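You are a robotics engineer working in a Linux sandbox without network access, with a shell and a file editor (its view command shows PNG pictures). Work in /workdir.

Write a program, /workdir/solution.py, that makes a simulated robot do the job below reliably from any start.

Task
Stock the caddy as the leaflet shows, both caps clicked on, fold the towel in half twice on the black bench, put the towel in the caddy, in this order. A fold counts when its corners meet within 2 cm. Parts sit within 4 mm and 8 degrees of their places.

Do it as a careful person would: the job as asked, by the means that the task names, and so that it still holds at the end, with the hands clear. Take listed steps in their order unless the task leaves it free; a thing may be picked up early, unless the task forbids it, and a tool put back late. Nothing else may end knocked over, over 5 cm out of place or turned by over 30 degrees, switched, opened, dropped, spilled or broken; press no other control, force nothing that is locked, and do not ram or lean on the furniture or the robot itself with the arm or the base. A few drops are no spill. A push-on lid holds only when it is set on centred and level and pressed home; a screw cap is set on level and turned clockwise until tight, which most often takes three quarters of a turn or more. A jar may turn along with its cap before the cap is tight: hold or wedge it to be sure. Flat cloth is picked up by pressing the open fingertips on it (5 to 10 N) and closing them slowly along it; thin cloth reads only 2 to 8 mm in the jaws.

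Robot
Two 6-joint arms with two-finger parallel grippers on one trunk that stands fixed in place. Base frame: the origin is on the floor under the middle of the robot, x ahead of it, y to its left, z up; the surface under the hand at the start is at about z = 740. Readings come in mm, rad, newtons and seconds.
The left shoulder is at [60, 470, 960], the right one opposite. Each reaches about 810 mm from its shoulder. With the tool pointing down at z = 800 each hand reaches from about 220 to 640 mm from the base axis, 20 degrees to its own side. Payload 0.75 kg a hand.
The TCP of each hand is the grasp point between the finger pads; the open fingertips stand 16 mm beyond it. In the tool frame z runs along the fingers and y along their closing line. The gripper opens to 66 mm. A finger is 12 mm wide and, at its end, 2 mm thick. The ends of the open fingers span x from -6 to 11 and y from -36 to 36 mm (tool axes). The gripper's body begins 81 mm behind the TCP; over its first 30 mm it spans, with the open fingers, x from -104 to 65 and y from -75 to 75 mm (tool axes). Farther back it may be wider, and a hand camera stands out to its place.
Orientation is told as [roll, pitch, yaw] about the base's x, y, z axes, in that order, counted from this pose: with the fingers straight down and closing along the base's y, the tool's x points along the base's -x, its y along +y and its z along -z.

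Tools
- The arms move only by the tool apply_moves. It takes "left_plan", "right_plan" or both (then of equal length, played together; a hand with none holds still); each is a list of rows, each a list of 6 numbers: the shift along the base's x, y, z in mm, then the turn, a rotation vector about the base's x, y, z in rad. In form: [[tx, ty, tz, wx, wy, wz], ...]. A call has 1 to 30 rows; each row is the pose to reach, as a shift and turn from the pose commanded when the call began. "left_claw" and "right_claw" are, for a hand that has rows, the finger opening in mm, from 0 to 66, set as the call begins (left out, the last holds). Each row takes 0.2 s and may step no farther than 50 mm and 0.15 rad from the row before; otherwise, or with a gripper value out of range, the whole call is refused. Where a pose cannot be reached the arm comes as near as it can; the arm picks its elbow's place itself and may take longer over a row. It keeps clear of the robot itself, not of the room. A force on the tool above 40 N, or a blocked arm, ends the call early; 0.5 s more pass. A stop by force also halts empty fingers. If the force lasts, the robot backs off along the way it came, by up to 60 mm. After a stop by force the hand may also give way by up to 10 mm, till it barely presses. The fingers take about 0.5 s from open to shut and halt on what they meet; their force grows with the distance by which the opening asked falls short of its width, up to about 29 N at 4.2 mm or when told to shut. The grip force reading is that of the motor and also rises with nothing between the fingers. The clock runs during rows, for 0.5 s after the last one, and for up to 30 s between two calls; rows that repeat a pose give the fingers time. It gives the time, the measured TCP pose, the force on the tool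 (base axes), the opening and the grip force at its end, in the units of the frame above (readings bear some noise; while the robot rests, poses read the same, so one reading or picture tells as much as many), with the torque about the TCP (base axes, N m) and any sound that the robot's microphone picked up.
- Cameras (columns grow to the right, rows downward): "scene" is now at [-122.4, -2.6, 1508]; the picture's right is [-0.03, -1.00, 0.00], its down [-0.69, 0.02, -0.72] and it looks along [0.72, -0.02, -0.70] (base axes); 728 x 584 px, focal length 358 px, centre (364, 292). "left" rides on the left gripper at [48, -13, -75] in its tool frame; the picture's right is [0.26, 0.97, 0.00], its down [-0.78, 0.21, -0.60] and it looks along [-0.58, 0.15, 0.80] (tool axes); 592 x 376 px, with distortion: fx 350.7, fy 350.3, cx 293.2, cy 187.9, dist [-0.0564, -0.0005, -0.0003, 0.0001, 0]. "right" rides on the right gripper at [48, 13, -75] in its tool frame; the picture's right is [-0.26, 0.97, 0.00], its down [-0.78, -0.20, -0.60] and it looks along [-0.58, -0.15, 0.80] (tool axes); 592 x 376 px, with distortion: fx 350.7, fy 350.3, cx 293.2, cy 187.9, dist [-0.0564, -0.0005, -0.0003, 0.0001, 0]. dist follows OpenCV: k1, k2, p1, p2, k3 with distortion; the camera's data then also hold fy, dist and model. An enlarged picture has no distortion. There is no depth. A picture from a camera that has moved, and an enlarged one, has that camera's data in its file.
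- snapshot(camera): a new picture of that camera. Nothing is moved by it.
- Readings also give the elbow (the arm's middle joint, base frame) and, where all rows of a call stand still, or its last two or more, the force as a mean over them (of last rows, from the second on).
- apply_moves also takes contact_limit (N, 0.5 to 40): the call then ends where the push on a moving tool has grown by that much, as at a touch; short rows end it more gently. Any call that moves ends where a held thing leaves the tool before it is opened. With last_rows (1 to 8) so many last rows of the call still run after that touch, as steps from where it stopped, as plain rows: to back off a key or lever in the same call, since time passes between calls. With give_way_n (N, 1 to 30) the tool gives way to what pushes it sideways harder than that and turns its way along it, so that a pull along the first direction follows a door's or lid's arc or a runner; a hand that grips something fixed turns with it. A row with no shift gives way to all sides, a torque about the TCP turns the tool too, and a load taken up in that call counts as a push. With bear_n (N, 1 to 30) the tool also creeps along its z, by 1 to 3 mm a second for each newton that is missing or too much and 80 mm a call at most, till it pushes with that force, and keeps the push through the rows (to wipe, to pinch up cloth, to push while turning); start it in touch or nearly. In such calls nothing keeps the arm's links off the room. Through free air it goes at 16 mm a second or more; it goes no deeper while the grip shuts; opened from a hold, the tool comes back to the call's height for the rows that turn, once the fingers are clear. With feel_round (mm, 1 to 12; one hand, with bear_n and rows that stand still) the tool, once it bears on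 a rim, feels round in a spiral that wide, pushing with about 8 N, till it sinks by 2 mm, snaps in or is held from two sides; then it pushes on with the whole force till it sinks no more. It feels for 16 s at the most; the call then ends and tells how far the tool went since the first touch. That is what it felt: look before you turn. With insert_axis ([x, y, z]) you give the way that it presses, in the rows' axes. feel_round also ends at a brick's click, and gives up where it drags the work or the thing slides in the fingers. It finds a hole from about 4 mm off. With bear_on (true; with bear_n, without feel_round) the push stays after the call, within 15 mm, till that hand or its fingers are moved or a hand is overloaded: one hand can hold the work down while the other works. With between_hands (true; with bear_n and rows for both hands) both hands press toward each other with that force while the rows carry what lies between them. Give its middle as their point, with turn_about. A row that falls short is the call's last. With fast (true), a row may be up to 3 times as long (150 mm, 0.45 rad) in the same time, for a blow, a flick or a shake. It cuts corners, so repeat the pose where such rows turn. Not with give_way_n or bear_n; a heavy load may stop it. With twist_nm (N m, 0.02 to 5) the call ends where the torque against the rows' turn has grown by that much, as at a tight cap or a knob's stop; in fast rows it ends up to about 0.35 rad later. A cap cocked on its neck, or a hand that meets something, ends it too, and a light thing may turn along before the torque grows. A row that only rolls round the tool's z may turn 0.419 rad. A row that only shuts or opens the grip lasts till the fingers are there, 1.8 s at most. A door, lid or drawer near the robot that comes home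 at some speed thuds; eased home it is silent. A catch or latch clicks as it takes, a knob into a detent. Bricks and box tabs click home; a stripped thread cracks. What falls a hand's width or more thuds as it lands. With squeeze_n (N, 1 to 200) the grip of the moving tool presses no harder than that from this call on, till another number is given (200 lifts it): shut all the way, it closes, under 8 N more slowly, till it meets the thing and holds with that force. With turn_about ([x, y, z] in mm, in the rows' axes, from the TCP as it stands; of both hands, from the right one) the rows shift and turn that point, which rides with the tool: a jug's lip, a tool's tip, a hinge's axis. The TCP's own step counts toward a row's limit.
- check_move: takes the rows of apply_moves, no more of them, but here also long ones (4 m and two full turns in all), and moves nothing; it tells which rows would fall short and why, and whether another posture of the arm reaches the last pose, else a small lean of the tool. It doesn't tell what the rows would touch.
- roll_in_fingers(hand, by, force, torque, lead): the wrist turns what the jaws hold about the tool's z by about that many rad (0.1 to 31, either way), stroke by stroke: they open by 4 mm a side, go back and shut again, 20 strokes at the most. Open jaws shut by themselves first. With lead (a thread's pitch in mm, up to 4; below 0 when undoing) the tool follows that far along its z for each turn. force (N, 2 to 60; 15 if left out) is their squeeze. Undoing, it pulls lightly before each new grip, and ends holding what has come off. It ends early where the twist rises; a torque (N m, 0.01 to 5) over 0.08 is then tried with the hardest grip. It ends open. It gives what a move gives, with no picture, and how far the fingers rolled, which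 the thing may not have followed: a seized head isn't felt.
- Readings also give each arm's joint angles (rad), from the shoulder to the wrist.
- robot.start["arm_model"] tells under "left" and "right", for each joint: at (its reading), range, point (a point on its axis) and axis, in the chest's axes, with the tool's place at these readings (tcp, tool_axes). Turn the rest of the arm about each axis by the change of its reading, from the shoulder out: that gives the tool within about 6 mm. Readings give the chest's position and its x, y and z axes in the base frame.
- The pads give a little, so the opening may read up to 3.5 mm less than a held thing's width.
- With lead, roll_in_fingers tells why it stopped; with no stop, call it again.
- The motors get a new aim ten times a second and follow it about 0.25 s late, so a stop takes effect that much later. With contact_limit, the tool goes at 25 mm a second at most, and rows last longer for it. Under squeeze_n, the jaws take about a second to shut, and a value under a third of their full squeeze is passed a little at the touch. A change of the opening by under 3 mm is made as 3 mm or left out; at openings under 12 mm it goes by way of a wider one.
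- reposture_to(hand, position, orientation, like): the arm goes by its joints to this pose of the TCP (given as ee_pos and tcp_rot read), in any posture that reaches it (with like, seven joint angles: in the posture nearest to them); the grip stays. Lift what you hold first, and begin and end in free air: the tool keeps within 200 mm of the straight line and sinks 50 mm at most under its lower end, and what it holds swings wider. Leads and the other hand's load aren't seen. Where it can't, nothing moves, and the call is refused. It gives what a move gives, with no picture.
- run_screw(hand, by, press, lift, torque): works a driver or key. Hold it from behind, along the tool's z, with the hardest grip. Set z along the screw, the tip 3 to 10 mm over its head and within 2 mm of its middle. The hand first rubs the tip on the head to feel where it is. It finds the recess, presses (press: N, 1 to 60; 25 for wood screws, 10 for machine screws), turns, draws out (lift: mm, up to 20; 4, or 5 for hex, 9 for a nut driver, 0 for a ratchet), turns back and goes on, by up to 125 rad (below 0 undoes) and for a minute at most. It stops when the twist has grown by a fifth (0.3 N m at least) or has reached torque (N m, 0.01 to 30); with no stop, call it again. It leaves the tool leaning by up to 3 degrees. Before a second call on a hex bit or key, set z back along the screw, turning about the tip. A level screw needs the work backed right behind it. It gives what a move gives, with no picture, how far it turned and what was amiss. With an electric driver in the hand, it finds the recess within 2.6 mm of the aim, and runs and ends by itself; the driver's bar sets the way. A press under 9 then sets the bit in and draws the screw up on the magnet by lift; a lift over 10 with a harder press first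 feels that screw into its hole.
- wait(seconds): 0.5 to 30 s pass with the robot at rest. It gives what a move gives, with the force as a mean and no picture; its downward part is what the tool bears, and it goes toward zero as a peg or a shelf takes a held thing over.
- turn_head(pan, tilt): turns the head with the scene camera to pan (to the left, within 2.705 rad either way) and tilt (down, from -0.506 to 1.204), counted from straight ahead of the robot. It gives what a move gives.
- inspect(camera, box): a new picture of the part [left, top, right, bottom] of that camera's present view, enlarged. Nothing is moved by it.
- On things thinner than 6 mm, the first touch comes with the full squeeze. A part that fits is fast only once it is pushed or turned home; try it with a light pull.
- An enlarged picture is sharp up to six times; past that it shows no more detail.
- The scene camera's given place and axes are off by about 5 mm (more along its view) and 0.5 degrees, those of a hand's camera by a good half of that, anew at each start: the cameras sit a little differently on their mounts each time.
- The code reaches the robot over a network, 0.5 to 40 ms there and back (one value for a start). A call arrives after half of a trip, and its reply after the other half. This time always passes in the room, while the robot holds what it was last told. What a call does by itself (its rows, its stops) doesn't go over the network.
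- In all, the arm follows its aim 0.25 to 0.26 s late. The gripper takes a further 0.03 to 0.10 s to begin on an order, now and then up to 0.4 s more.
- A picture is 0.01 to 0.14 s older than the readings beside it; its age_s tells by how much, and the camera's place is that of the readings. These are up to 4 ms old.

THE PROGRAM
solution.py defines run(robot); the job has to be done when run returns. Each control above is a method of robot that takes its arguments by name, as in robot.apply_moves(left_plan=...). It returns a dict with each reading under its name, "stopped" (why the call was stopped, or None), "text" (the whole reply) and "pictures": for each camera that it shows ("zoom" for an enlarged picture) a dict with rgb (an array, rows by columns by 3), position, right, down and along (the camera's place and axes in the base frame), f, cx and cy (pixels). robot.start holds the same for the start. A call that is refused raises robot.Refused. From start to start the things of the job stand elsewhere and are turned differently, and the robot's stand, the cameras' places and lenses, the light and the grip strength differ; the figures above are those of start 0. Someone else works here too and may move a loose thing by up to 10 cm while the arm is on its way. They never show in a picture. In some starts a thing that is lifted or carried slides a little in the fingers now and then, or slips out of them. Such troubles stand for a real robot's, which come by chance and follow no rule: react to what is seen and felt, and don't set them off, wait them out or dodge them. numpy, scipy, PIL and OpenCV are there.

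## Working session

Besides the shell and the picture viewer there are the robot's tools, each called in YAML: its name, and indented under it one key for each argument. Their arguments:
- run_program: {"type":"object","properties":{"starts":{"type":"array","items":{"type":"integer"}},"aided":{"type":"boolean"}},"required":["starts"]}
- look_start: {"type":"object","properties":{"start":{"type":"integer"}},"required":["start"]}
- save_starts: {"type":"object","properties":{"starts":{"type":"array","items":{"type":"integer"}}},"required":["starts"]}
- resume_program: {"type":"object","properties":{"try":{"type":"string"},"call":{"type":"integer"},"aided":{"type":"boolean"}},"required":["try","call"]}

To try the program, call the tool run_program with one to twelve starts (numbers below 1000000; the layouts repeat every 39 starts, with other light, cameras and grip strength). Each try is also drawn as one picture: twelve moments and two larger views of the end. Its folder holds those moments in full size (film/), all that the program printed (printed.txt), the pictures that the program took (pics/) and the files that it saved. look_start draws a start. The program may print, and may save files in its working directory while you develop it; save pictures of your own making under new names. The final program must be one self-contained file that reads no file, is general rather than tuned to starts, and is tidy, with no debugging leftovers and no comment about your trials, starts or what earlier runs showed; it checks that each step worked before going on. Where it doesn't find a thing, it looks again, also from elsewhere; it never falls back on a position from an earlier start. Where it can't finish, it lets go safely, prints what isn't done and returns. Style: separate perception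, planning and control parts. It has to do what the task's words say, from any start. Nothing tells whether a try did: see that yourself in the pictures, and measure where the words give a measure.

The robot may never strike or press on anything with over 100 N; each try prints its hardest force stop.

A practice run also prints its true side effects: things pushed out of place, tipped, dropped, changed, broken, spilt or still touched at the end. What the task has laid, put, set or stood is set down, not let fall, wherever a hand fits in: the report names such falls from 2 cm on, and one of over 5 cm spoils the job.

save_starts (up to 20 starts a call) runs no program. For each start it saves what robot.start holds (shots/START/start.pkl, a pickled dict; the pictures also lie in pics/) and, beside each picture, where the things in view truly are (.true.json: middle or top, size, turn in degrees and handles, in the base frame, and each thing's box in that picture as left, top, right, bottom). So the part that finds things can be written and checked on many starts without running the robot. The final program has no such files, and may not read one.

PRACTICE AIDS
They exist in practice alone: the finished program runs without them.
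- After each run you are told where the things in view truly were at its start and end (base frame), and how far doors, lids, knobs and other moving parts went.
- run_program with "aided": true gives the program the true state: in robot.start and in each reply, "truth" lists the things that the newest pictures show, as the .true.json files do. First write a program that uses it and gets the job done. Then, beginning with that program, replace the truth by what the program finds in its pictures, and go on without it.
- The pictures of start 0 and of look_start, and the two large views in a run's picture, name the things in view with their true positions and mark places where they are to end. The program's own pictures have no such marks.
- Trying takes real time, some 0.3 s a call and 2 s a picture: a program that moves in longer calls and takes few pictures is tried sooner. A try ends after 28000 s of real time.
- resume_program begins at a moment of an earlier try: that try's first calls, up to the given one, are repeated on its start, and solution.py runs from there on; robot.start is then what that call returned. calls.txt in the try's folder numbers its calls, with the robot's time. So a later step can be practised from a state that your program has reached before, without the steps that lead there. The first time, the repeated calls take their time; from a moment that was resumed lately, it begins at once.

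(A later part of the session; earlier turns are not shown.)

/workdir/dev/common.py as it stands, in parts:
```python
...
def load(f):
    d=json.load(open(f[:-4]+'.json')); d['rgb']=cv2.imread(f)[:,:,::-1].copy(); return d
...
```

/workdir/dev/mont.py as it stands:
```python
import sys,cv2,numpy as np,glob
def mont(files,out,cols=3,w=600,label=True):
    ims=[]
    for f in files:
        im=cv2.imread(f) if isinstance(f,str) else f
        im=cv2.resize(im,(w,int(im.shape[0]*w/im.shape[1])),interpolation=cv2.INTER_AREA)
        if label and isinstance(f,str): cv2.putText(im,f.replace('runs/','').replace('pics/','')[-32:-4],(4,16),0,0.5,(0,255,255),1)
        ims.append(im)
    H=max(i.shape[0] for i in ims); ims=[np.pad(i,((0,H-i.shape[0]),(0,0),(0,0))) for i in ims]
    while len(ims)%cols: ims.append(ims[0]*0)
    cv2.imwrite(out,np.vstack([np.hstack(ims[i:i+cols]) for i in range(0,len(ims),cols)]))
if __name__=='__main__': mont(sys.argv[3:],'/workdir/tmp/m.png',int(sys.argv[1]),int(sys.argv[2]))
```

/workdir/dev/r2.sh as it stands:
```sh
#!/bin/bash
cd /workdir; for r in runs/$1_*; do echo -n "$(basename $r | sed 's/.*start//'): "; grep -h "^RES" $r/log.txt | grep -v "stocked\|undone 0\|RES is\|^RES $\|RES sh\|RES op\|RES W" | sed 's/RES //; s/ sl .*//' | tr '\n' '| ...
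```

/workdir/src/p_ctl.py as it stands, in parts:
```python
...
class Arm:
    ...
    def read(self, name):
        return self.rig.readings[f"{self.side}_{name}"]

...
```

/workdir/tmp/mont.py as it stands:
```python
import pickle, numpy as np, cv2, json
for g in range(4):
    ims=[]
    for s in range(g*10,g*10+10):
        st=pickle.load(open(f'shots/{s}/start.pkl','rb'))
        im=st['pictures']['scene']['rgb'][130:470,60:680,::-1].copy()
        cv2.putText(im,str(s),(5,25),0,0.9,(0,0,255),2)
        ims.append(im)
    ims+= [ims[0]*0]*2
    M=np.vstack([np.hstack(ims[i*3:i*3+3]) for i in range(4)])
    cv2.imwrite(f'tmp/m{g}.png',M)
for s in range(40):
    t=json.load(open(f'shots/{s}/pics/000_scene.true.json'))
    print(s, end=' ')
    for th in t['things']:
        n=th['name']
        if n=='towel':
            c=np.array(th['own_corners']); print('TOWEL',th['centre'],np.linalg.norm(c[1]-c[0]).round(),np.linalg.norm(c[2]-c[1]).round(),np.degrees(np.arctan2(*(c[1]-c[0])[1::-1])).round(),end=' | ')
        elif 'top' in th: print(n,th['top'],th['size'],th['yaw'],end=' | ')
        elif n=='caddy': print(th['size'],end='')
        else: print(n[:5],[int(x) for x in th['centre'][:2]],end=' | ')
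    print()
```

run_program:
  starts: [23,1,9,15,27,37,62,40,48,54,66,76]
  aided: true

```text
start 23: the program ran to its end; ended at 241 s after 148 calls; force stops 0; side effects: none; picture: runs/063_start23/film.png
truly, at the start (base frame, mm): round brush middle [291.0, 258.0, 768.0], turned -108.0 degrees; red tape roll middle [744.0, 230.0, 749.0], turned -55.0 degrees; blue tape roll middle [450.0, 245.0, 749.0], turned 56.0 degrees; waste bag roll middle [440.0, 438.0, 770.0], turned -33.0 degrees; peg cap middle [629.0, 247.0, 748.0], turned -99.0 degrees; peg cap middle [562.0, 209.0, 748.0], turned -4.0 degrees; towel middle [432.0, -39.0, 743.0], its own corners [[295.0, 180.0, 743.0], [267.0, -221.0, 743.0], [563.0, -251.0, 743.0], [590.0, 150.0, 743.0]], 100% lying open; black bench top [564.0, -30.0, 740.0], turned 0.0 degrees; caddy top [410.0, -375.0, 744.0], turned -90.0 degrees; caddy middle [448.0, -375.0, 790.0], turned -90.0 degrees
truly, at the end (base frame, mm): round brush middle [348.0, 518.0, 768.0], turned -107.0 degrees; red tape roll middle [744.0, 230.0, 749.0], turned -55.0 degrees; blue tape roll middle [459.0, 200.0, 749.0], turned 24.0 degrees; waste bag roll middle [440.0, 438.0, 770.0], turned -33.0 degrees; peg cap middle [629.0, 247.0, 748.0], turned -99.0 degrees; peg cap middle [471.0, 514.0, 748.0], turned -6.0 degrees; towel middle [402.0, -386.0, 757.0], its own corners [[330.0, -311.0, 766.0], [316.0, -305.0, 747.0], [315.0, -291.0, 750.0], [323.0, -304.0, 760.0]], 27% lying open; black bench top [564.0, -30.0, 740.0], turned 0.0 degrees; caddy top [410.0, -375.0, 744.0], turned -90.0 degrees; caddy middle [447.0, -375.0, 790.0], turned -90.0 degrees

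start 1: the program ran to its end; ended at 199 s after 133 calls; force stops 0; side effects: none; picture: runs/063_start1/film.png
truly, at the start (base frame, mm): round brush middle [244.0, 275.0, 768.0], turned 168.0 degrees; red tape roll middle [540.0, 407.0, 749.0], turned -113.0 degrees; blue tape roll middle [335.0, 242.0, 749.0], turned -109.0 degrees; waste bag roll middle [310.0, 405.0, 770.0], turned 28.0 degrees; peg cap middle [614.0, 235.0, 748.0], turned -56.0 degrees; peg cap middle [620.0, 350.0, 748.0], turned 21.0 degrees; towel middle [419.0, -24.0, 743.0], its own corners [[274.0, 190.0, 743.0], [261.0, -212.0, 743.0], [557.0, -231.0, 743.0], [571.0, 170.0, 743.0]], 100% lying open; black bench top [514.0, -30.0, 740.0], turned 0.0 degrees; caddy top [360.0, -375.0, 744.0], turned -90.0 degrees; caddy middle [398.0, -375.0, 790.0], turned -90.0 degrees
truly, at the end (base frame, mm): round brush middle [244.0, 275.0, 768.0], turned 168.0 degrees; red tape roll middle [408.0, 516.0, 749.0], turned -113.0 degrees; blue tape roll middle [464.0, 514.0, 749.0], turned -109.0 degrees; waste bag roll middle [342.0, 514.0, 770.0], turned 28.0 degrees; peg cap middle [614.0, 235.0, 748.0], turned -56.0 degrees; peg cap middle [620.0, 350.0, 748.0], turned 21.0 degrees; towel middle [356.0, -390.0, 758.0], its own corners [[280.0, -297.0, 766.0], [284.0, -317.0, 747.0], [284.0, -293.0, 747.0], [275.0, -310.0, 758.0]], 26% lying open; black bench top [514.0, -30.0, 740.0], turned 0.0 degrees; caddy top [360.0, -375.0, 744.0], turned -90.0 degrees; caddy middle [397.0, -375.0, 790.0], turned -90.0 degrees; leaflet middle [713.0, -358.0, 873.0], turned -93.0 degrees

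start 9: the program ran to its end; ended at 192 s after 130 calls; force stops 0; side effects: none; picture: runs/063_start9/film.png
truly, at the start (base frame, mm): round brush middle [609.0, 299.0, 768.0], turned 67.0 degrees; red tape roll middle [354.0, 438.0, 749.0], turned -143.0 degrees; blue tape roll middle [387.0, 243.0, 749.0], turned 163.0 degrees; waste bag roll middle [280.0, 439.0, 770.0], turned -11.0 degrees; peg cap middle [248.0, 339.0, 748.0], turned 49.0 degrees; peg cap middle [434.0, 389.0, 748.0], turned -149.0 degrees; towel middle [452.0, -9.0, 743.0], its own corners [[294.0, 196.0, 743.0], [305.0, -206.0, 743.0], [602.0, -208.0, 743.0], [591.0, 194.0, 743.0]], 100% lying open; black bench top [514.0, -30.0, 740.0], turned 0.0 degrees; caddy top [360.0, -375.0, 744.0], turned -90.0 degrees; caddy middle [398.0, -375.0, 790.0], turned -90.0 degrees
truly, at the end (base frame, mm): round brush middle [609.0, 299.0, 768.0], turned 67.0 degrees; red tape roll middle [354.0, 438.0, 749.0], turned -143.0 degrees; blue tape roll middle [346.0, 515.0, 749.0], turned 163.0 degrees; waste bag roll middle [280.0, 439.0, 770.0], turned -11.0 degrees; peg cap middle [248.0, 339.0, 748.0], turned 49.0 degrees; peg cap middle [407.0, 515.0, 748.0], turned -149.0 degrees; towel middle [337.0, -389.0, 758.0], its own corners [[268.0, -311.0, 771.0], [262.0, -300.0, 747.0], [259.0, -300.0, 753.0], [266.0, -284.0, 764.0]], 26% lying open; black bench top [514.0, -30.0, 740.0], turned 0.0 degrees; caddy top [360.0, -375.0, 744.0], turned -90.0 degrees; caddy middle [397.0, -375.0, 790.0], turned -90.0 degrees

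start 15: the program ran to its end; ended at 207 s after 130 calls; force stops 0; side effects: none; picture: runs/063_start15/film.png
truly, at the start (base frame, mm): round brush middle [697.0, 350.0, 768.0], turned -23.0 degrees; red tape roll middle [594.0, 323.0, 749.0], turned 7.0 degrees; blue tape roll middle [426.0, 238.0, 749.0], turned -90.0 degrees; waste bag roll middle [565.0, 233.0, 770.0], turned -97.0 degrees; peg cap middle [333.0, 224.0, 748.0], turned 162.0 degrees; peg cap middle [680.0, 186.0, 748.0], turned -170.0 degrees; towel middle [467.0, -38.0, 743.0], its own corners [[307.0, 166.0, 743.0], [321.0, -236.0, 743.0], [618.0, -236.0, 743.0], [604.0, 166.0, 743.0]], 100% lying open; black bench top [614.0, -30.0, 740.0], turned 0.0 degrees; caddy top [460.0, -375.0, 744.0], turned -90.0 degrees; caddy middle [498.0, -375.0, 790.0], turned -90.0 degrees
truly, at the end (base frame, mm): round brush middle [697.0, 350.0, 768.0], turned -23.0 degrees; red tape roll middle [594.0, 323.0, 749.0], turned 7.0 degrees; blue tape roll middle [405.0, 515.0, 749.0], turned -90.0 degrees; waste bag roll middle [350.0, 510.0, 770.0], turned -99.0 degrees; peg cap middle [463.0, 515.0, 748.0], turned 161.0 degrees; peg cap middle [680.0, 186.0, 748.0], turned -170.0 degrees; towel middle [449.0, -401.0, 761.0], its own corners [[370.0, -319.0, 766.0], [378.0, -327.0, 747.0], [375.0, -315.0, 752.0], [368.0, -312.0, 759.0]], 24% lying open; black bench top [614.0, -30.0, 740.0], turned 0.0 degrees; caddy top [460.0, -375.0, 744.0], turned -90.0 degrees; caddy middle [497.0, -375.0, 790.0], turned -90.0 degrees

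start 27: the program ran to its end; ended at 189 s after 126 calls; force stops 0; side effects: none; picture: runs/063_start27/film.png
truly, at the start (base frame, mm): round brush middle [417.0, 453.0, 768.0], turned -120.0 degrees; red tape roll middle [681.0, 152.0, 749.0], turned -125.0 degrees; blue tape roll middle [342.0, 334.0, 749.0], turned 35.0 degrees; waste bag roll middle [481.0, 223.0, 770.0], turned -109.0 degrees; peg cap middle [618.0, 357.0, 748.0], turned 127.0 degrees; peg cap middle [593.0, 235.0, 748.0], turned -39.0 degrees; towel middle [470.0, -26.0, 743.0], its own corners [[329.0, 191.0, 743.0], [309.0, -211.0, 743.0], [605.0, -236.0, 743.0], [625.0, 166.0, 743.0]], 100% lying open; black bench top [614.0, -30.0, 740.0], turned 0.0 degrees; caddy top [460.0, -375.0, 744.0], turned -90.0 degrees
truly, at the end (base frame, mm): round brush middle [416.0, 441.0, 768.0], turned -119.0 degrees; red tape roll middle [681.0, 152.0, 749.0], turned -125.0 degrees; blue tape roll middle [405.0, 516.0, 749.0], turned 33.0 degrees; waste bag roll middle [345.0, 516.0, 770.0], turned -110.0 degrees; peg cap middle [618.0, 357.0, 748.0], turned 127.0 degrees; peg cap middle [593.0, 235.0, 748.0], turned -39.0 degrees; towel middle [449.0, -384.0, 758.0], its own corners [[364.0, -312.0, 766.0], [372.0, -309.0, 747.0], [366.0, -291.0, 747.0], [362.0, -305.0, 759.0]], 27% lying open; black bench top [614.0, -30.0, 740.0], turned 0.0 degrees; caddy top [460.0, -375.0, 744.0], turned -90.0 degrees; caddy middle [498.0, -375.0, 790.0], turned -90.0 degrees

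start 37: the program ran to its end; ended at 210 s after 138 calls; force stops 0; side effects: none; picture: runs/063_start37/film.png
truly, at the start (base frame, mm): round brush middle [358.0, 423.0, 768.0], turned 113.0 degrees; red tape roll middle [572.0, 416.0, 749.0], turned 31.0 degrees; blue tape roll middle [478.0, 237.0, 749.0], turned -101.0 degrees; waste bag roll middle [501.0, 487.0, 770.0], turned -97.0 degrees; peg cap middle [356.0, 302.0, 748.0], turned 112.0 degrees; peg cap middle [563.0, 286.0, 748.0], turned -41.0 degrees; towel middle [516.0, -44.0, 743.0], its own corners [[365.0, 166.0, 743.0], [363.0, -236.0, 743.0], [660.0, -247.0, 743.0], [662.0, 154.0, 743.0]], 100% lying open; black bench top [614.0, -30.0, 740.0], turned 0.0 degrees; caddy top [460.0, -375.0, 744.0], turned -90.0 degrees; caddy middle [498.0, -375.0, 790.0], turned -90.0 degrees
truly, at the end (base frame, mm): round brush middle [344.0, 511.0, 768.0], turned 114.0 degrees; red tape roll middle [572.0, 416.0, 749.0], turned 31.0 degrees; blue tape roll middle [406.0, 514.0, 749.0], turned -101.0 degrees; waste bag roll middle [494.0, 488.0, 770.0], turned -94.0 degrees; peg cap middle [464.0, 514.0, 748.0], turned 112.0 degrees; towel middle [452.0, -389.0, 758.0], its own corners [[371.0, -304.0, 766.0], [380.0, -315.0, 747.0], [379.0, -292.0, 747.0], [368.0, -304.0, 757.0]], 27% lying open; black bench top [614.0, -30.0, 740.0], turned 0.0 degrees; caddy top [460.0, -375.0, 744.0], turned -90.0 degrees; caddy middle [497.0, -375.0, 790.0], turned -90.0 degrees

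start 62: the program ran to its end; ended at 218 s after 143 calls; force stops 0; side effects: none; picture: runs/063_start62/film.png
truly, at the start (base frame, mm): round brush middle [291.0, 258.0, 768.0], turned -108.0 degrees; red tape roll middle [744.0, 230.0, 749.0], turned -55.0 degrees; blue tape roll middle [450.0, 245.0, 749.0], turned 56.0 degrees; waste bag roll middle [440.0, 438.0, 770.0], turned -33.0 degrees; peg cap middle [629.0, 247.0, 748.0], turned -99.0 degrees; peg cap middle [562.0, 209.0, 748.0], turned -4.0 degrees; towel middle [432.0, -39.0, 743.0], its own corners [[295.0, 180.0, 743.0], [267.0, -221.0, 743.0], [563.0, -251.0, 743.0], [590.0, 150.0, 743.0]], 100% lying open; black bench top [564.0, -30.0, 740.0], turned 0.0 degrees; caddy top [410.0, -375.0, 744.0], turned -90.0 degrees; caddy middle [448.0, -375.0, 790.0], turned -90.0 degrees; leaflet middle [750.0, -371.0, 873.0], turned -83.0 degrees
truly, at the end (base frame, mm): round brush middle [527.0, 515.0, 768.0], turned -103.0 degrees; red tape roll middle [744.0, 230.0, 749.0], turned -55.0 degrees; blue tape roll middle [410.0, 516.0, 749.0], turned 58.0 degrees; waste bag roll middle [440.0, 438.0, 770.0], turned -33.0 degrees; peg cap middle [629.0, 247.0, 748.0], turned -99.0 degrees; peg cap middle [472.0, 514.0, 748.0], turned -4.0 degrees; towel middle [399.0, -384.0, 758.0], its own corners [[317.0, -307.0, 765.0], [318.0, -309.0, 747.0], [314.0, -301.0, 752.0], [313.0, -299.0, 759.0]], 26% lying open; black bench top [564.0, -30.0, 740.0], turned 0.0 degrees; caddy top [410.0, -375.0, 744.0], turned -90.0 degrees; caddy middle [447.0, -375.0, 790.0], turned -90.0 degrees

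start 40: the program ran to its end; ended at 202 s after 134 calls; force stops 0; side effects: none; picture: runs/063_start40/film.png
truly, at the start (base frame, mm): round brush middle [244.0, 275.0, 768.0], turned 168.0 degrees; red tape roll middle [540.0, 407.0, 749.0], turned -113.0 degrees; blue tape roll middle [335.0, 242.0, 749.0], turned -109.0 degrees; waste bag roll middle [310.0, 405.0, 770.0], turned 28.0 degrees; peg cap middle [614.0, 235.0, 748.0], turned -56.0 degrees; peg cap middle [620.0, 350.0, 748.0], turned 21.0 degrees; towel middle [419.0, -24.0, 743.0], its own corners [[274.0, 190.0, 743.0], [261.0, -212.0, 743.0], [557.0, -231.0, 743.0], [571.0, 170.0, 743.0]], 100% lying open; black bench top [514.0, -30.0, 740.0], turned 0.0 degrees; caddy top [360.0, -375.0, 744.0], turned -90.0 degrees; caddy middle [398.0, -375.0, 790.0], turned -90.0 degrees
truly, at the end (base frame, mm): round brush middle [244.0, 275.0, 768.0], turned 168.0 degrees; red tape roll middle [422.0, 517.0, 749.0], turned -124.0 degrees; blue tape roll middle [466.0, 511.0, 761.0], turned -108.0 degrees; waste bag roll middle [344.0, 517.0, 770.0], turned 28.0 degrees; peg cap middle [614.0, 235.0, 748.0], turned -56.0 degrees; peg cap middle [620.0, 350.0, 748.0], turned 21.0 degrees; towel middle [358.0, -390.0, 758.0], its own corners [[291.0, -322.0, 771.0], [287.0, -298.0, 747.0], [282.0, -301.0, 752.0], [288.0, -282.0, 758.0]], 26% lying open; black bench top [514.0, -30.0, 740.0], turned 0.0 degrees; caddy top [360.0, -375.0, 744.0], turned -90.0 degrees; caddy middle [397.0, -375.0, 790.0], turned -90.0 degrees; leaflet middle [713.0, -358.0, 873.0], turned -93.0 degrees

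start 48: the program ran to its end; ended at 186 s after 129 calls; force stops 0; side effects: none; picture: runs/063_start48/film.png
truly, at the start (base frame, mm): round brush middle [609.0, 299.0, 768.0], turned 67.0 degrees; red tape roll middle [354.0, 438.0, 749.0], turned -143.0 degrees; blue tape roll middle [387.0, 243.0, 749.0], turned 163.0 degrees; waste bag roll middle [280.0, 439.0, 770.0], turned -11.0 degrees; peg cap middle [248.0, 339.0, 748.0], turned 49.0 degrees; peg cap middle [434.0, 389.0, 748.0], turned -149.0 degrees; towel middle [452.0, -9.0, 743.0], its own corners [[294.0, 196.0, 743.0], [305.0, -206.0, 743.0], [602.0, -208.0, 743.0], [591.0, 194.0, 743.0]], 100% lying open; black bench top [514.0, -30.0, 740.0], turned 0.0 degrees; caddy top [360.0, -375.0, 744.0], turned -90.0 degrees; caddy middle [398.0, -375.0, 790.0], turned -90.0 degrees; leaflet middle [714.0, -281.0, 873.0], turned -88.0 degrees
truly, at the end (base frame, mm): round brush middle [609.0, 299.0, 768.0], turned 67.0 degrees; red tape roll middle [354.0, 438.0, 749.0], turned -143.0 degrees; blue tape roll middle [343.0, 515.0, 749.0], turned 163.0 degrees; waste bag roll middle [280.0, 439.0, 770.0], turned -11.0 degrees; peg cap middle [248.0, 339.0, 748.0], turned 49.0 degrees; peg cap middle [405.0, 515.0, 748.0], turned -149.0 degrees; towel middle [342.0, -390.0, 758.0], its own corners [[271.0, -313.0, 768.0], [265.0, -301.0, 747.0], [263.0, -305.0, 752.0], [264.0, -301.0, 759.0]], 26% lying open; black bench top [514.0, -30.0, 740.0], turned 0.0 degrees; caddy top [360.0, -375.0, 744.0], turned -90.0 degrees; caddy middle [397.0, -375.0, 790.0], turned -90.0 degrees

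start 54: the program ran to its end; ended at 220 s after 140 calls; force stops 0; side effects: none; picture: runs/063_start54/film.png
truly, at the start (base frame, mm): round brush middle [697.0, 350.0, 768.0], turned -23.0 degrees; red tape roll middle [594.0, 323.0, 749.0], turned 7.0 degrees; blue tape roll middle [426.0, 238.0, 749.0], turned -90.0 degrees; waste bag roll middle [565.0, 233.0, 770.0], turned -97.0 degrees; peg cap middle [333.0, 224.0, 748.0], turned 162.0 degrees; peg cap middle [680.0, 186.0, 748.0], turned -170.0 degrees; towel middle [467.0, -38.0, 743.0], its own corners [[307.0, 166.0, 743.0], [321.0, -236.0, 743.0], [618.0, -236.0, 743.0], [604.0, 166.0, 743.0]], 100% lying open; black bench top [614.0, -30.0, 740.0], turned 0.0 degrees; caddy top [460.0, -375.0, 744.0], turned -90.0 degrees
truly, at the end (base frame, mm): round brush middle [697.0, 350.0, 768.0], turned -23.0 degrees; red tape roll middle [594.0, 323.0, 749.0], turned 7.0 degrees; blue tape roll middle [405.0, 514.0, 749.0], turned -90.0 degrees; waste bag roll middle [524.0, 512.0, 770.0], turned -93.0 degrees; peg cap middle [461.0, 514.0, 748.0], turned 161.0 degrees; peg cap middle [680.0, 186.0, 748.0], turned -170.0 degrees; towel middle [439.0, -393.0, 759.0], its own corners [[356.0, -326.0, 772.0], [360.0, -312.0, 747.0], [360.0, -312.0, 753.0], [355.0, -301.0, 762.0]], 25% lying open; black bench top [614.0, -30.0, 740.0], turned 0.0 degrees; caddy top [460.0, -375.0, 744.0], turned -90.0 degrees; caddy middle [497.0, -375.0, 790.0], turned -90.0 degrees

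start 66: the program ran to its end; ended at 188 s after 129 calls; force stops 0; side effects: none; picture: runs/063_start66/film.png
truly, at the start (base frame, mm): round brush middle [417.0, 453.0, 768.0], turned -120.0 degrees; red tape roll middle [681.0, 152.0, 749.0], turned -125.0 degrees; blue tape roll middle [342.0, 334.0, 749.0], turned 35.0 degrees; waste bag roll middle [481.0, 223.0, 770.0], turned -109.0 degrees; peg cap middle [618.0, 357.0, 748.0], turned 127.0 degrees; peg cap middle [593.0, 235.0, 748.0], turned -39.0 degrees; towel middle [470.0, -26.0, 743.0], its own corners [[329.0, 191.0, 743.0], [309.0, -211.0, 743.0], [605.0, -236.0, 743.0], [625.0, 166.0, 743.0]], 100% lying open; black bench top [614.0, -30.0, 740.0], turned 0.0 degrees; caddy top [460.0, -375.0, 744.0], turned -90.0 degrees
truly, at the end (base frame, mm): round brush middle [417.0, 438.0, 768.0], turned -119.0 degrees; red tape roll middle [681.0, 152.0, 749.0], turned -125.0 degrees; blue tape roll middle [404.0, 515.0, 749.0], turned 34.0 degrees; waste bag roll middle [346.0, 514.0, 770.0], turned -110.0 degrees; peg cap middle [618.0, 357.0, 748.0], turned 127.0 degrees; peg cap middle [593.0, 235.0, 748.0], turned -39.0 degrees; towel middle [449.0, -382.0, 757.0], its own corners [[378.0, -288.0, 765.0], [380.0, -303.0, 747.0], [377.0, -283.0, 747.0], [374.0, -287.0, 758.0]], 27% lying open; black bench top [614.0, -30.0, 740.0], turned 0.0 degrees; caddy top [460.0, -375.0, 744.0], turned -90.0 degrees; caddy middle [498.0, -375.0, 790.0], turned -90.0 degrees

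start 76: the program ran to its end; ended at 215 s after 138 calls; force stops 0; side effects: none; picture: runs/063_start76/film.png
truly, at the start (base frame, mm): round brush middle [358.0, 423.0, 768.0], turned 113.0 degrees; red tape roll middle [572.0, 416.0, 749.0], turned 31.0 degrees; blue tape roll middle [478.0, 237.0, 749.0], turned -101.0 degrees; waste bag roll middle [501.0, 487.0, 770.0], turned -97.0 degrees; peg cap middle [356.0, 302.0, 748.0], turned 112.0 degrees; peg cap middle [563.0, 286.0, 748.0], turned -41.0 degrees; towel middle [516.0, -44.0, 743.0], its own corners [[365.0, 166.0, 743.0], [363.0, -236.0, 743.0], [660.0, -247.0, 743.0], [662.0, 154.0, 743.0]], 100% lying open; black bench top [614.0, -30.0, 740.0], turned 0.0 degrees; caddy top [460.0, -375.0, 744.0], turned -90.0 degrees
truly, at the end (base frame, mm): round brush middle [346.0, 513.0, 768.0], turned 114.0 degrees; red tape roll middle [572.0, 416.0, 749.0], turned 31.0 degrees; blue tape roll middle [405.0, 516.0, 749.0], turned -100.0 degrees; waste bag roll middle [587.0, 519.0, 770.0], turned -99.0 degrees; peg cap middle [464.0, 515.0, 748.0], turned 112.0 degrees; peg cap middle [525.0, 516.0, 748.0], turned -41.0 degrees; towel middle [450.0, -390.0, 758.0], its own corners [[385.0, -312.0, 769.0], [378.0, -299.0, 747.0], [376.0, -298.0, 753.0], [382.0, -287.0, 763.0]], 25% lying open; black bench top [614.0, -30.0, 740.0], turned 0.0 degrees; caddy top [460.0, -375.0, 744.0], turned -90.0 degrees; caddy middle [498.0, -375.0, 790.0], turned -90.0 degrees
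```

```bash
cd /workdir && dev/r2.sh 063 | sort -t' ' -k2
```

```text
15: -0.12|F1 [10,-11] [3,-9]|mv 19 2|2 12 [[2,2],[3,-7],[8,-8]]|3 18 [[8,-8],[3,-12],[10,-15]]|
9: -0.12|F1 [10,-2] [3,-4]|mv 24 1|2 26 [[-13,8],[2,-3],[-9,-18]]|3 27 [[-6,11],[3,-0],[-4,-16]]|
48: -0.12|F1 [12,-7] [2,-7]|mv 21 1|2 18 [[-10,7],[2,-6],[-1,-8]]|3 14 [[-6,12],[2,4],[1,-0]]|
76: -0.25|F1 [11,-2] [3,-2]|mv 19 4|2 26 [[-11,9],[2,-2],[-6,-17]]|3 25 [[-7,13],[2,-1],[-4,-12]]|
54: -0.25|F1 [6,-1] [-1,1]|mv 22 3|2 26 [[-3,14],[-1,2],[-1,-12]]|3 25 [[4,14],[-0,-0],[5,-11]]|
40: -0.25|F1 [6,-1] [5,-1]|mv 20 1|2 43 [[-9,26],[5,-1],[-9,-17]]|3 40 [[-4,24],[5,3],[-1,-16]]|
23: 0.12|F1 [11,-12] [2,-12]|mv 28 -4|2 24 [[-19,1],[2,-11],[-6,-4]]|3 25 [[-14,6],[1,-14],[-7,-1]]|
62: 0.12|F1 [5,-15] [0,-13]|mv 16 1|2 17 [[-5,-6],[1,-13],[0,-17]]|3 11 [[1,-2],[4,-8],[5,-10]]|
66: 0.12|F1 [6,-16] [2,-16]|mv 27 -2|2 16 [[-4,-6],[3,-16],[1,-15]]|3 20 [[2,-15],[3,-20],[6,-16]]|
27: 0.25|F1 [3,-19] [3,-17]|mv 20 3|2 17 [[2,-4],[4,-17],[4,-10]]|3 21 [[8,3],[6,-18],[10,-4]]|
1: 0.25|F1 [7,-26] [-3,-22]|mv 23 1|2 22 [[-2,-12],[-2,-22],[7,-6]]|3 24 [[4,-20],[-0,-24],[9,-7]]|
37: 0.25|F1 [9,-22] [2,-22]|mv 25 5|2 21 [[5,-8],[2,-21],[10,-11]]|3 23 [[9,-11],[1,-23],[12,-11]]|
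```

```bash
cd /workdir; cat > dev/st.py <<'E'
import sys,re,glob,ast,numpy as np
rows=[]
for n in sys.argv[1:]:
    for r in sorted(glob.glob(f'/workdir/runs/{n}_*')):
        try: L=open(r+'/log.txt').read().split('\n')
        except: continue
        d={'r':r.split('/')[-1].replace('start',''),'v':''}
        for i,l in enumerate(L):
            if l.startswith('VARIANT'): d['v']=L[i+1][4:]
            m=re.match(r'RES (2|W|3) (\d+) (.*)',l)
            if m: d[m[1]]=np.array(ast.literal_eval(m[3])); d['s'+m[1]]=int(m[2])
            m=re.match(r'RES F1 (\[.*?\]) (\[.*?\])',l)
            if m: d['F1']=np.r_[ast.literal_eval(m[1]),ast.literal_eval(m[2])]
            m=re.match(r'RES op ([\d. ]+)',l)
            if m: d.setdefault('op',[]).extend(float(x) for x in m[1].split())
        if '3' in d and 'W' in d: rows.append(d)
f=lambda a:' '.join(f'{int(x):3d}' for x in np.ravel(a))
print('run      var    | F1 L   R        | F2 top    2nd     3rd    | W-2                     | 3-W                     | spreads')
for d in rows: print(f"{d['r']:8s} {d['v'][:7]:7s}| {f(d['F1'])} | {f(d['2'])} | {f(d['W']-d['2'])} | {f(d['3']-d['W'])} | {d['s2']} {d['sW']} {d['s3']}", *d['op'][-2:])
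for k,g in (('F1',lambda d:d['F1']),('2',lambda d:d['2']),('W-2',lambda d:d['W']-d['2']),('3-W',lambda d:d['3']-d['W']),('3',lambda d:d['3'])):
    A=np.array([np.ravel(g(d)) for d in rows]); print(k,'mean',A.mean(0).round(1),'sd',A.std(0).round(1))
E
python3 dev/st.py 046 047 048 049 050 051 052 053 062
```

```text
run      var    | F1 L   R        | F2 top    2nd     3rd    | W-2                     | 3-W                     | spreads
049_15   0.8 0.9|   4 -14   3  -9 |   9  -1   3 -10  10 -12 |   2   1  -3   0  -3  -1 |  -1   9   2   7   2   8 | 16 15 14 6.4 10.3
049_23   1.1 1.1|   9 -12   1 -10 | -19  -5   1 -10 -11 -15 |   6   7   1   2   1   4 |   1  -2   1  -4   2   1 | 21 18 19 7.3 8.8
049_27   0.8 0.9|   9 -13   3 -13 | -11  -4   3 -13  -4 -13 |   5   6  -1   0   0   2 |   5  -3   3  -4   3  -5 | 17 17 18 5.9 8.8
049_37   1.1 1.1|   3  -8   7  -7 |  13   8   8  -7  11  -9 |   3   2  -2   0  -2   0 |  -2 -15   2  -2   4  -5 | 17 20 19 6.6 11.4
049_40   1.1 1.1|   6 -13   5 -11 |   6  -1   5 -11  12 -12 |   3   0  -3  -1  -2  -1 |   1   7   0   0   1   8 | 17 16 20 6.4 11.1
049_48   0.8 0.9|   7 -12   1 -10 |  -4  -1   2 -10   2 -13 |   3   3  -2   0  -1   0 |   2 -10   1   0   3  -3 | 13 15 16 6.4 13.4
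049_54   1.35 1.|  11 -15  -1 -12 |  -3  -8  -2 -12   5 -16 |   3   4  -2   1  -3   0 |   3  -5   3   0   5   2 | 17 16 16 6.5 8.2
049_62   1.1 1.1|   6 -10   1  -8 |  -2   3   1  -8   2 -11 |   4   4  -1   0   0   1 |  -3 -16   3  -5   2 -10 | 15 17 20 6.9 12.6
049_76   1.35 1.|   5 -13  -1 -12 |  -6  -5  -1 -12  -3 -12 |   2   3  -2   0  -1   1 |   2   8   4   4   3   7 | 12 12 14 7.0 9.5
049_9    1.1 1.1|  13 -10  23 -17 | -11  -7  -2 -14  -1 -18 |   4   5  -2   0  -1   2 |   6   6   7  10   7   8 | 18 16 13 6.8 9.9
062_15          |  15 -18   2 -18 |  -6  12   2 -18  13  -8 |   7   2  -4   0  -1  -3 |   3   7   8   8   4  13 | 31 32 31 6.7 9.2
062_26          |   8 -15   7 -12 |   1  -6   7 -13   6 -19 |   2   2  -2  -1  -3  -1 |   3  -1   6   5   9   9 | 20 20 16 6.8 15.7
062_3           |   8 -10   5 -10 |  -5  -4   4 -10   2 -15 |   3   3  -2   0  -1   1 |   0  -4   2   2   4   1 | 15 14 14 6.2 9.4
062_30          |   7 -10   0 -10 |   0   1   0 -11   6 -12 |   5   3  -1   1  -1   0 |  -3   5   2   9   1   7 | 14 16 15 7.0 11.2
062_33          |   8 -14   3 -11 |  -4   1   3 -11   4 -13 |   4   4  -2   0  -1   0 |   8   8   8   0  10  13 | 16 18 24 6.5 10.3
062_36          |  11 -14   5 -12 |   2  -5   5 -12   9 -17 |   2   1  -1  -1  -3  -2 |   6  11   3   2   7  14 | 19 20 18 7.2 9.8
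062_506         |   7 -14   6 -13 |   0  -5   7 -13   6 -14 |   3   4  -3  -1  -1   1 |   1   1   3   2   3   5 | 15 15 14 6.2 8.9
062_524         |   7 -12   2 -11 |  -8   0   3 -11  -2 -12 |   5   5  -2   0   0   2 |   2   1   4   0   4   3 | 16 16 18 6.2 9.1
062_533         |   5 -14   5 -12 |   7  -4   6 -11  10 -16 |   2   0  -2  -1  -2  -1 |   3   9   2   4   5   9 | 19 19 15 6.5 8.9
062_537         |   7 -14  -1 -14 |  -6  -7  -1 -13   1 -19 |   4   4  -3   0  -2   1 |  -1  -6   4   3   4   4 | 19 18 14 6.5 8.8
062_563         |   8  -7   5  -5 |  -6   5   5  -6   2  -8 |   8   5  -1   0   0   1 | -10 -19  -5  -8  -5 -11 | 16 17 18 6.2 12.0
062_66          |   7 -11   4 -10 |  -3  -4   4 -11   1 -16 |   2   3  -2   0  -2   1 |   2   2   4   3   6   5 | 16 15 12 6.1 8.7
F1 mean [  7.8 -12.4   3.9 -11.2] sd [2.7 2.5 4.8 2.8]
2 mean [ -2.5  -1.7   2.9 -11.2   3.7 -13.6] sd [7.  5.  2.9 2.4 5.8 3.1]
W-2 mean [ 3.7  3.2 -1.9 -0.  -1.3  0.4] sd [1.7 1.8 1.  0.7 1.1 1.5]
3-W mean [ 1.3 -0.3  3.   1.6  3.8  3.8] sd [3.7 8.5 2.7 4.5 3.  6.9]
3 mean [ 2.5  1.2  4.  -9.6  6.2 -9.5] sd [6.3 8.  3.2 3.5 6.  5.6]
```

```bash
cd /workdir && cat dev/pm.sh; F=""; for s in 563 36 33 66; do for t in PICA PICH PICB PIC3; do n=$(grep "^$t" runs/062_start$s/log.txt | tail -1 | awk '{printf "%03d",$2}'); F="$F $(ls runs/062_start$s/p/${n}_*.png | head -1)"; done; done; python3 dev/mont.py 4 480 $F
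```

```text
#!/bin/bash
# dev/pm.sh RUN TAG out [cols width] : montage of zooms logged with TAG, ordered by variant
cd /workdir
for d in runs/$1_*; do v=$(grep -m1 VARIANT $d/log.txt | awk '{printf "%02d",$2}'); for n in $(grep "^$2" $d/log.txt | awk '{printf "%03d\n",$2}'); do echo $v $(ls $d/p/${n}_*.png); done; done | sort -s -k1,1 | cut -d' ' -f2 > tmp/l
python3 dev/mont.py ${4:-4} ${5:-400} $(cat tmp/l); cp tmp/m.png tmp/$3.png
```

View /workdir/tmp/m.png

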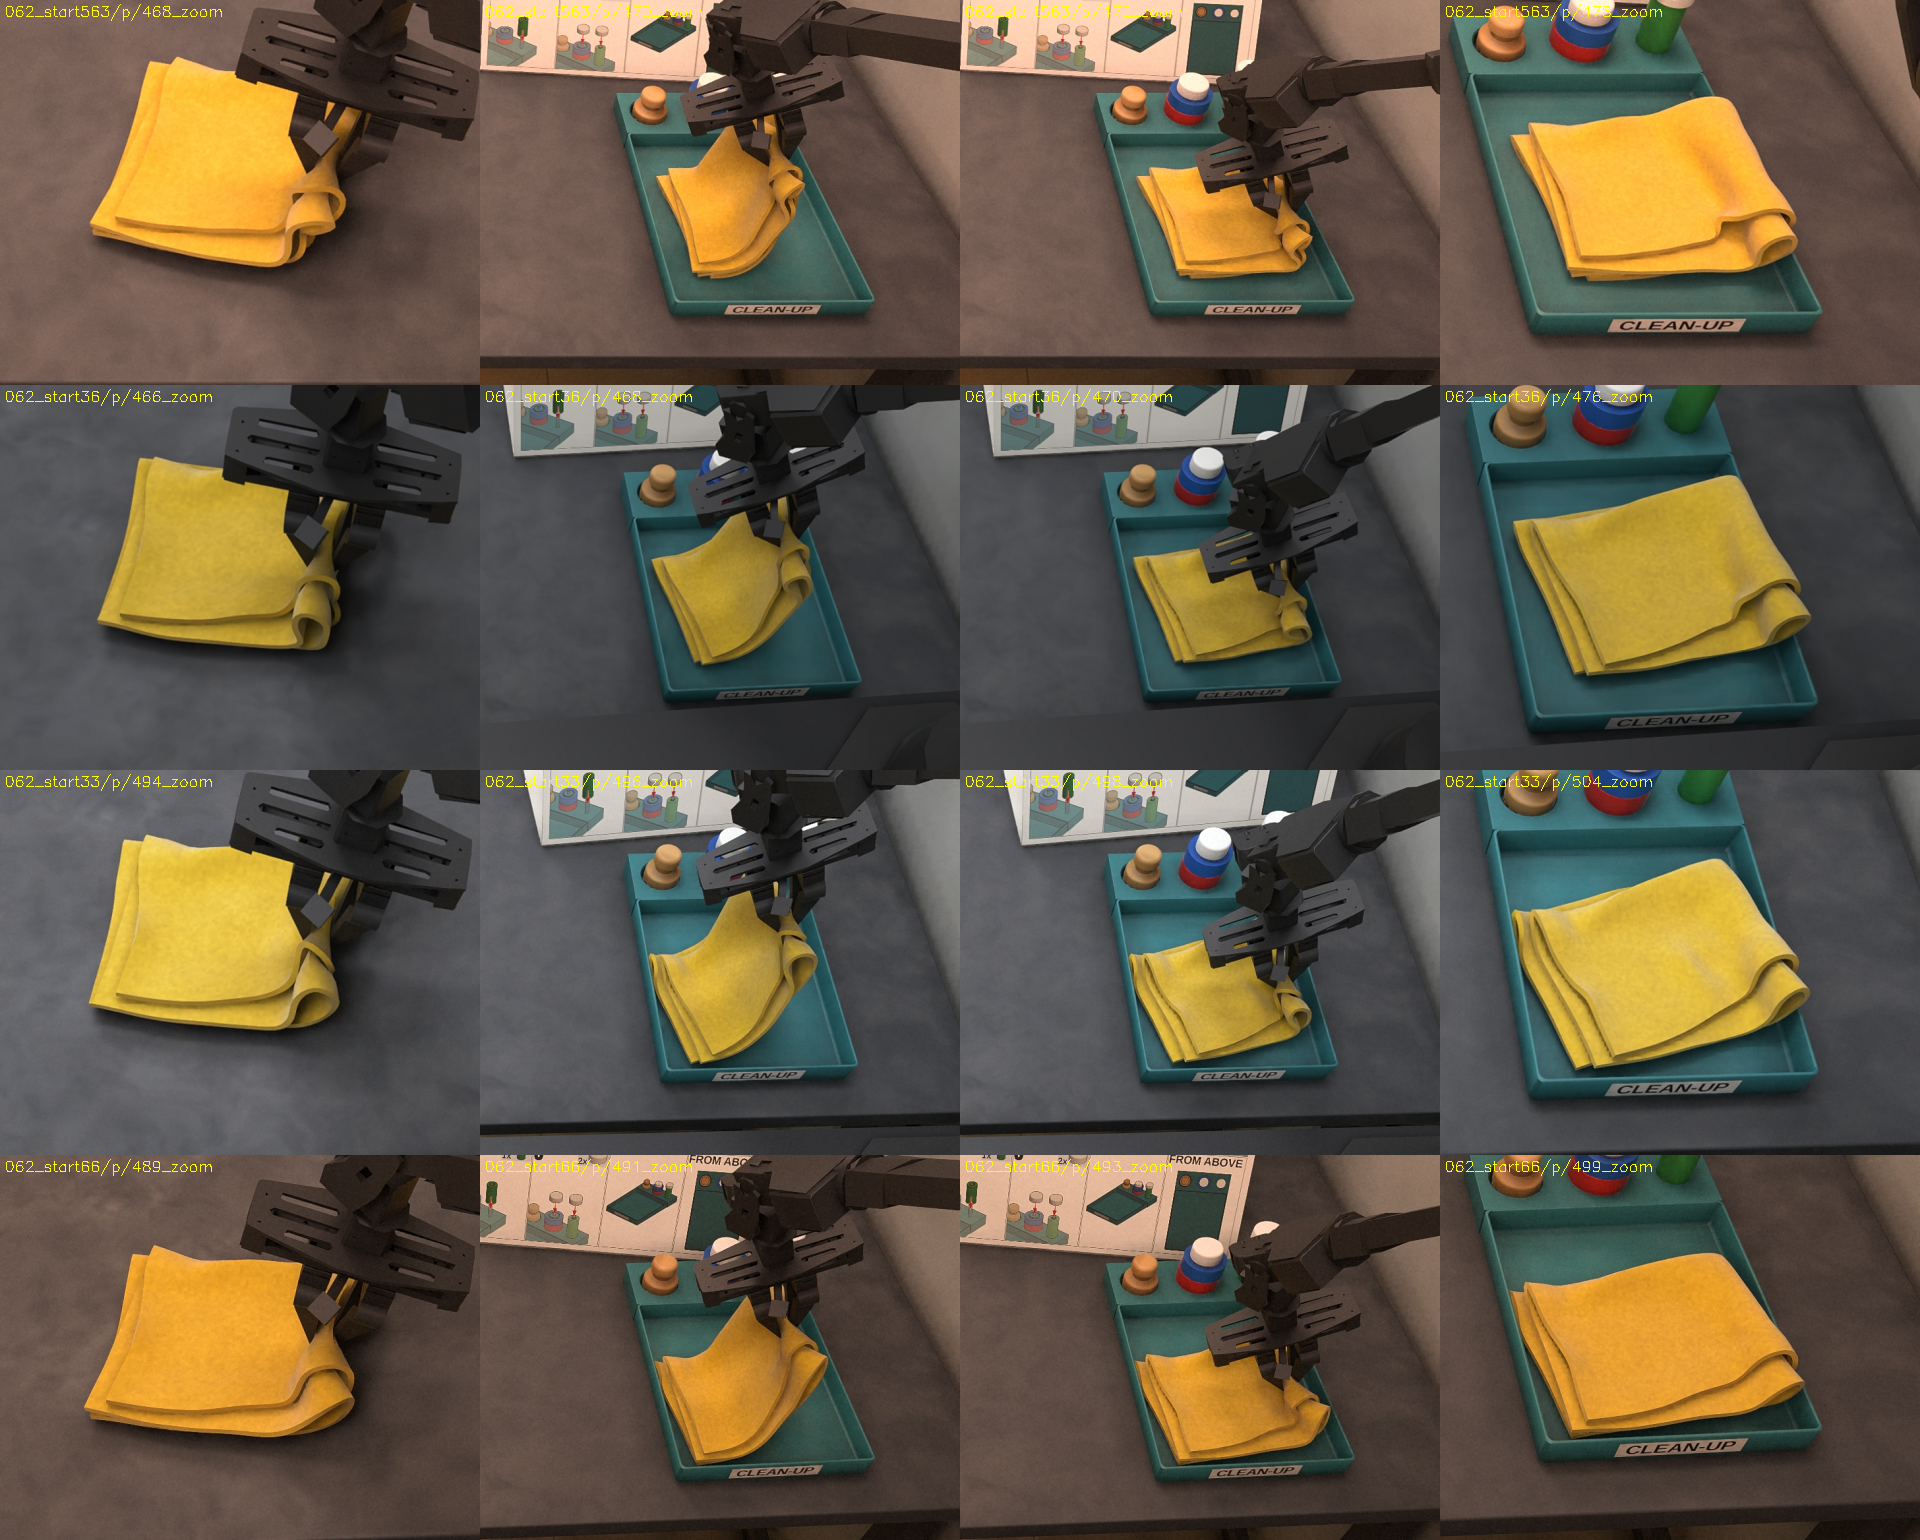

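```bash
cd /workdir && cat > dev/sw.py <<'E'
import sys,re,glob,json,numpy as np
f=lambda a:' '.join(f'{int(x):3d}' for x in np.ravel(a))
R=[]
for n in sys.argv[1:]:
    for r in sorted(glob.glob(f'/workdir/runs/{n}_*')):
        try: L=open(r+'/log.txt').read().split('\n')
        except: continue
        o=[];v=''
        for i,l in enumerate(L):
            if l.startswith('VARIANT'): v=L[i+1][4:]
        for t in ('PICW','PICA','PICH','PICB','PIC3'):
            k=[l for l in L if l.startswith(t)]
            if not k: break
            j=json.load(open(glob.glob(f"{r}/p/{int(k[-1].split()[1]):03d}_*.json")[0]))
            T=[x for x in j['truth'] if x['name']=='towel']
            if not T: break
            H=np.array(T[0]['own_corners']); o.append((H[1]-H)[[0,2,3],:2])
        else:
            op=[l for l in L if l.startswith('RES op')][-1][7:]
            pe=[l for l in L if l.startswith('pressed')][-1][8:]
            print(f"{r.split('/')[-1].replace('start',''):8s}{v[:14]:14s}",'W',f(o[0][:,1]),'|',' | '.join(f((b-a)[:,1]) for a,b in zip(o,o[1:])),'|| x',f([(b-a)[0,0] for a,b in zip(o,o[1:])]),'end',f(o[-1]),op,pe)
            R.append([(b-a)[:,1] for a,b in zip(o,o[1:])])
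R=np.array(R); print('mean',R.mean(0).round(1).tolist()); print('sd',R.std(0).round(1).tolist())
E
python3 dev/sw.py 049 062 063
```

```text
049_15  0.8 0.9        W   0 -10 -13 |   5   0   1 |   0   6   5 |   5   1   2 |  -1   0   0 || x   3  -2  -2   0 end  10   9   2  -3   9  -5 10.3 [0.8, 2.26, -9.66]
049_23  1.1 1.1        W   2  -8 -11 |   4  -1   0 | -14  -4  -2 |   9   2   4 |  -1  -1  -1 || x   2  -2   1   0 end -12   0   3 -12  -8 -10 8.8 [0.59, 0.33, -9.56]
049_27  0.8 0.9        W   2 -13 -11 |   2   0   0 | -15  -5  -8 |  11   1   3 |  -1   0   0 || x   0   3   2   0 end  -1  -1   5 -17  -1 -16 8.8 [0.51, -0.4, -10.86]
049_37  1.1 1.1        W  10  -7  -9 |   0   0   0 | -18  -3  -7 |   4   2   3 |  -1  -1  -1 || x   0   0  -2   0 end  14  -5   8  -9  13 -14 11.4 [-0.5, 0.52, -7.86]
049_40  1.1 1.1 0.8    W  -1 -12 -13 |   3   0   0 |  -4  -1   6 |   9   1   3 |  -1   0  -1 || x   2  -2   1   0 end  10   6   2 -12  11  -5 11.1 [-0.61, -0.75, -8.46]
049_48  0.8 0.9        W   2 -10 -13 |   0   1   1 | -14  -2  -7 |   4   1   4 |   0   0  -1 || x  -1   4  -1   0 end   1  -8   1 -10   4 -16 13.4 [0.21, 1.18, -10.46]
049_54  1.35 1.35      W  -4 -11 -16 |   1   0   1 | -10  -1  -2 |   4   1   3 |   0   0   0 || x   0   3   0   0 end   3  -9  -1 -11   7 -14 8.2 [0.23, -1.86, -10.26]
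049_62  1.1 1.1 0.8    W   7  -8 -10 |   0   0   0 | -20  -5 -12 |   4   0   2 |   0   0   0 || x   1  -2  -2   0 end  -1  -9   3 -13   4 -20 12.6 [1.38, -1.1, -9.36]
049_76  1.35 1.35      W  -2 -12 -11 |   7   1   2 |  -5   1   3 |   7   2   3 |  -1   0  -1 || x   3   1  -2   0 end  -2   6   1  -8  -1  -4 9.5 [1.98, 1.27, -7.86]
049_9   1.1 1.1        W  -2 -14 -16 |   1   0   0 |  -1   9   6 |   6   1   3 |   0   0  -1 || x   0   6  -1   1 end  -1   4   3  -4   5  -8 9.9 [-0.7, -0.68, -10.96]
062_15                 W  14 -18 -11 |   1   0   0 |   0   8  10 |   6   0   3 |   0   0   0 || x   3   1  -2   1 end   4  21   6 -10  16   2 9.2 [1.15, 0.38, -9.76]
062_26                 W  -4 -14 -20 |   2   1   1 |  -6   4   7 |   3   0   1 |   0   0   0 || x   2   2  -1   0 end   6  -5  11  -9  12 -11 15.7 [1.29, 1.05, -3.56]
062_3                  W  -1 -10 -14 |   2   0   0 | -14   0  -3 |   8   2   5 |   0   0  -1 || x   1  -1   0   0 end  -2  -5   4  -8   5 -13 9.4 [0.38, 1.35, -8.06]
062_30                 W   4 -10 -12 |   0   0   0 |   1   8   5 |   5   1   2 |  -1   0   0 || x  -1   0  -2   0 end   2   9   1  -1   6  -5 11.2 [1.65, 0.09, -9.66]
062_33                 W   5 -11 -13 |   5  -1   6 |  -2   0   4 |   5   1   3 |   0   0   0 || x   5   3   0   0 end   8  13   9 -11  13   0 10.3 [-2.69, -2.72, -9.26]
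062_36                 W  -4 -13 -19 |  10   1   8 |  -2   0   5 |   3   1   1 |   0   0   0 || x   6   1  -1   0 end  10   7   7 -11  13  -5 9.8 [0.51, 0.71, -7.06]
062_506                W  -1 -14 -13 |   5   0   0 |  -7   2   4 |   3   0   1 |   0   0   0 || x   4  -1  -2   0 end   4   0   7 -12   8  -8 8.9 [0.03, 1.16, -6.16]
062_524                W   5 -11 -10 |   3   0   1 |  -9   0   0 |   8   0   2 |  -1   0   0 || x   1   2  -1   0 end  -1   6   5 -11   2  -7 9.1 [1.15, -1.37, -10.56]
062_533                W  -4 -12 -17 |   1   0   0 |   0   3   5 |   8   1   4 |   0   0   0 || x   0   3  -1   1 end  12   5   6  -8  13  -8 8.9 [1.94, 1.65, -3.46]
062_537                W  -3 -13 -18 |  -1   0   0 |  -8   2   2 |   3   1   2 |   0   0   0 || x  -1   1  -1   0 end  -3  -9   0 -10   3 -14 8.8 [-0.44, 0.67, -9.96]
062_563                W  10  -6  -7 |   0   0  -1 | -25  -9 -14 |   6   1   4 |   0   0   0 || x  -1  -9   1  -1 end  -8  -9  -1 -14  -3 -18 12.0 [0.36, 1.59, -10.46]
062_66                 W  -1 -11 -15 |   4   0   1 |  -7   2   2 |   6   1   2 |  -1   0   0 || x   1   2  -1   0 end   1   1   6  -8   5 -10 8.7 [-0.25, -0.78, -10.86]
063_1   0.25           W  -9 -21  -6 |   0   0   0 | -12  -4  -2 |   2   1   1 |  -1   0   0 || x   0   5  -2   1 end   4 -20   0 -24   9  -7 8.7 [0.53, -0.59, -8.56]
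063_15  -0.12          W   3  -8 -10 |   0   0   0 | -15  -5  -8 |   5   1   3 |  -1   0   0 || x   1   1   0   0 end   8  -8   3 -12  10 -15 14.7 [2.31, 2.7, -9.46]
063_23  0.12           W  13  -9   2 |   5   0   0 | -17  -6  -7 |   6   1   4 |  -1   0   0 || x   2  -8  -1   1 end -14   6   1 -14  -7  -1 9.4 [-0.31, -0.25, -9.56]
063_27  0.25           W  -2 -17 -10 |   8   0   1 |  -6  -1   3 |   4   0   2 |  -1   0   0 || x   3   1  -1   1 end   8   3   6 -18  10  -4 8.8 [-0.01, -0.54, -10.76]
063_37  0.25           W  -6 -21 -12 |   4   1   1 | -14  -4  -2 |   5   1   2 |   0   0   0 || x   1   1  -2   1 end   9 -11   1 -23  12 -11 8.8 [1.46, 0.83, -8.16]
063_40  -0.25          W  28  -1 -15 |  -1  -1   0 |  -9   4  -4 |   6   1   4 |   0   0  -1 || x   1  -4  -1   1 end  -4  24   5   3  -1 -16 8.8 [1.33, 0.66, -8.56]
063_48  -0.12          W  12  -6  -7 |  -1  -1  -1 |  -4  10   6 |   5   1   2 |   0   0   0 || x   0  -2  -3   1 end  -6  12   2   4   1   0 11.5 [-0.53, -0.42, -10.86]
063_54  -0.25          W  16   2 -11 |   2   0   1 | -11  -3  -4 |   7   1   4 |   0   0  -1 || x   1  -3   1   0 end   4  14   0   0   5 -11 8.7 [-0.09, 0.18, -9.76]
063_62  0.12           W  -2 -12 -15 |   0   0  -1 |  -3   3   4 |   4   1   2 |  -1   0   0 || x  -1   4  -2   1 end   1  -2   4  -8   5 -10 14.9 [0.1, 1.54, -9.46]
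063_66  0.12           W  -2 -16 -13 |   0   1   0 | -15  -6  -5 |   3   1   2 |  -1   0   0 || x   0   2   0   0 end   2 -15   3 -20   6 -16 8.8 [-0.67, -1.9, -10.96]
063_76  -0.25          W  13  -2 -15 |   3   0   0 |  -9   0   0 |   6   1   3 |   0   0   0 || x   0  -4   0   0 end  -7  13   2  -1  -4 -12 9.5 [0.44, -0.69, -7.86]
063_9   -0.12          W  12  -4 -17 |   3   1   2 | -10   2  -5 |   6   1   4 |   0   0   0 || x   0  -1  -1   0 end  -6  11   3   0  -4 -16 10.3 [0.76, -1.74, -10.86]
mean [[2.3, 0.1, 0.7], [-9.0, 0.1, -0.4], [5.5, 0.9, 2.7], [-0.4, -0.1, -0.3]]
sd [[2.7, 0.6, 1.7], [6.4, 4.6, 5.8], [2.0, 0.5, 1.0], [0.5, 0.2, 0.4]]
```

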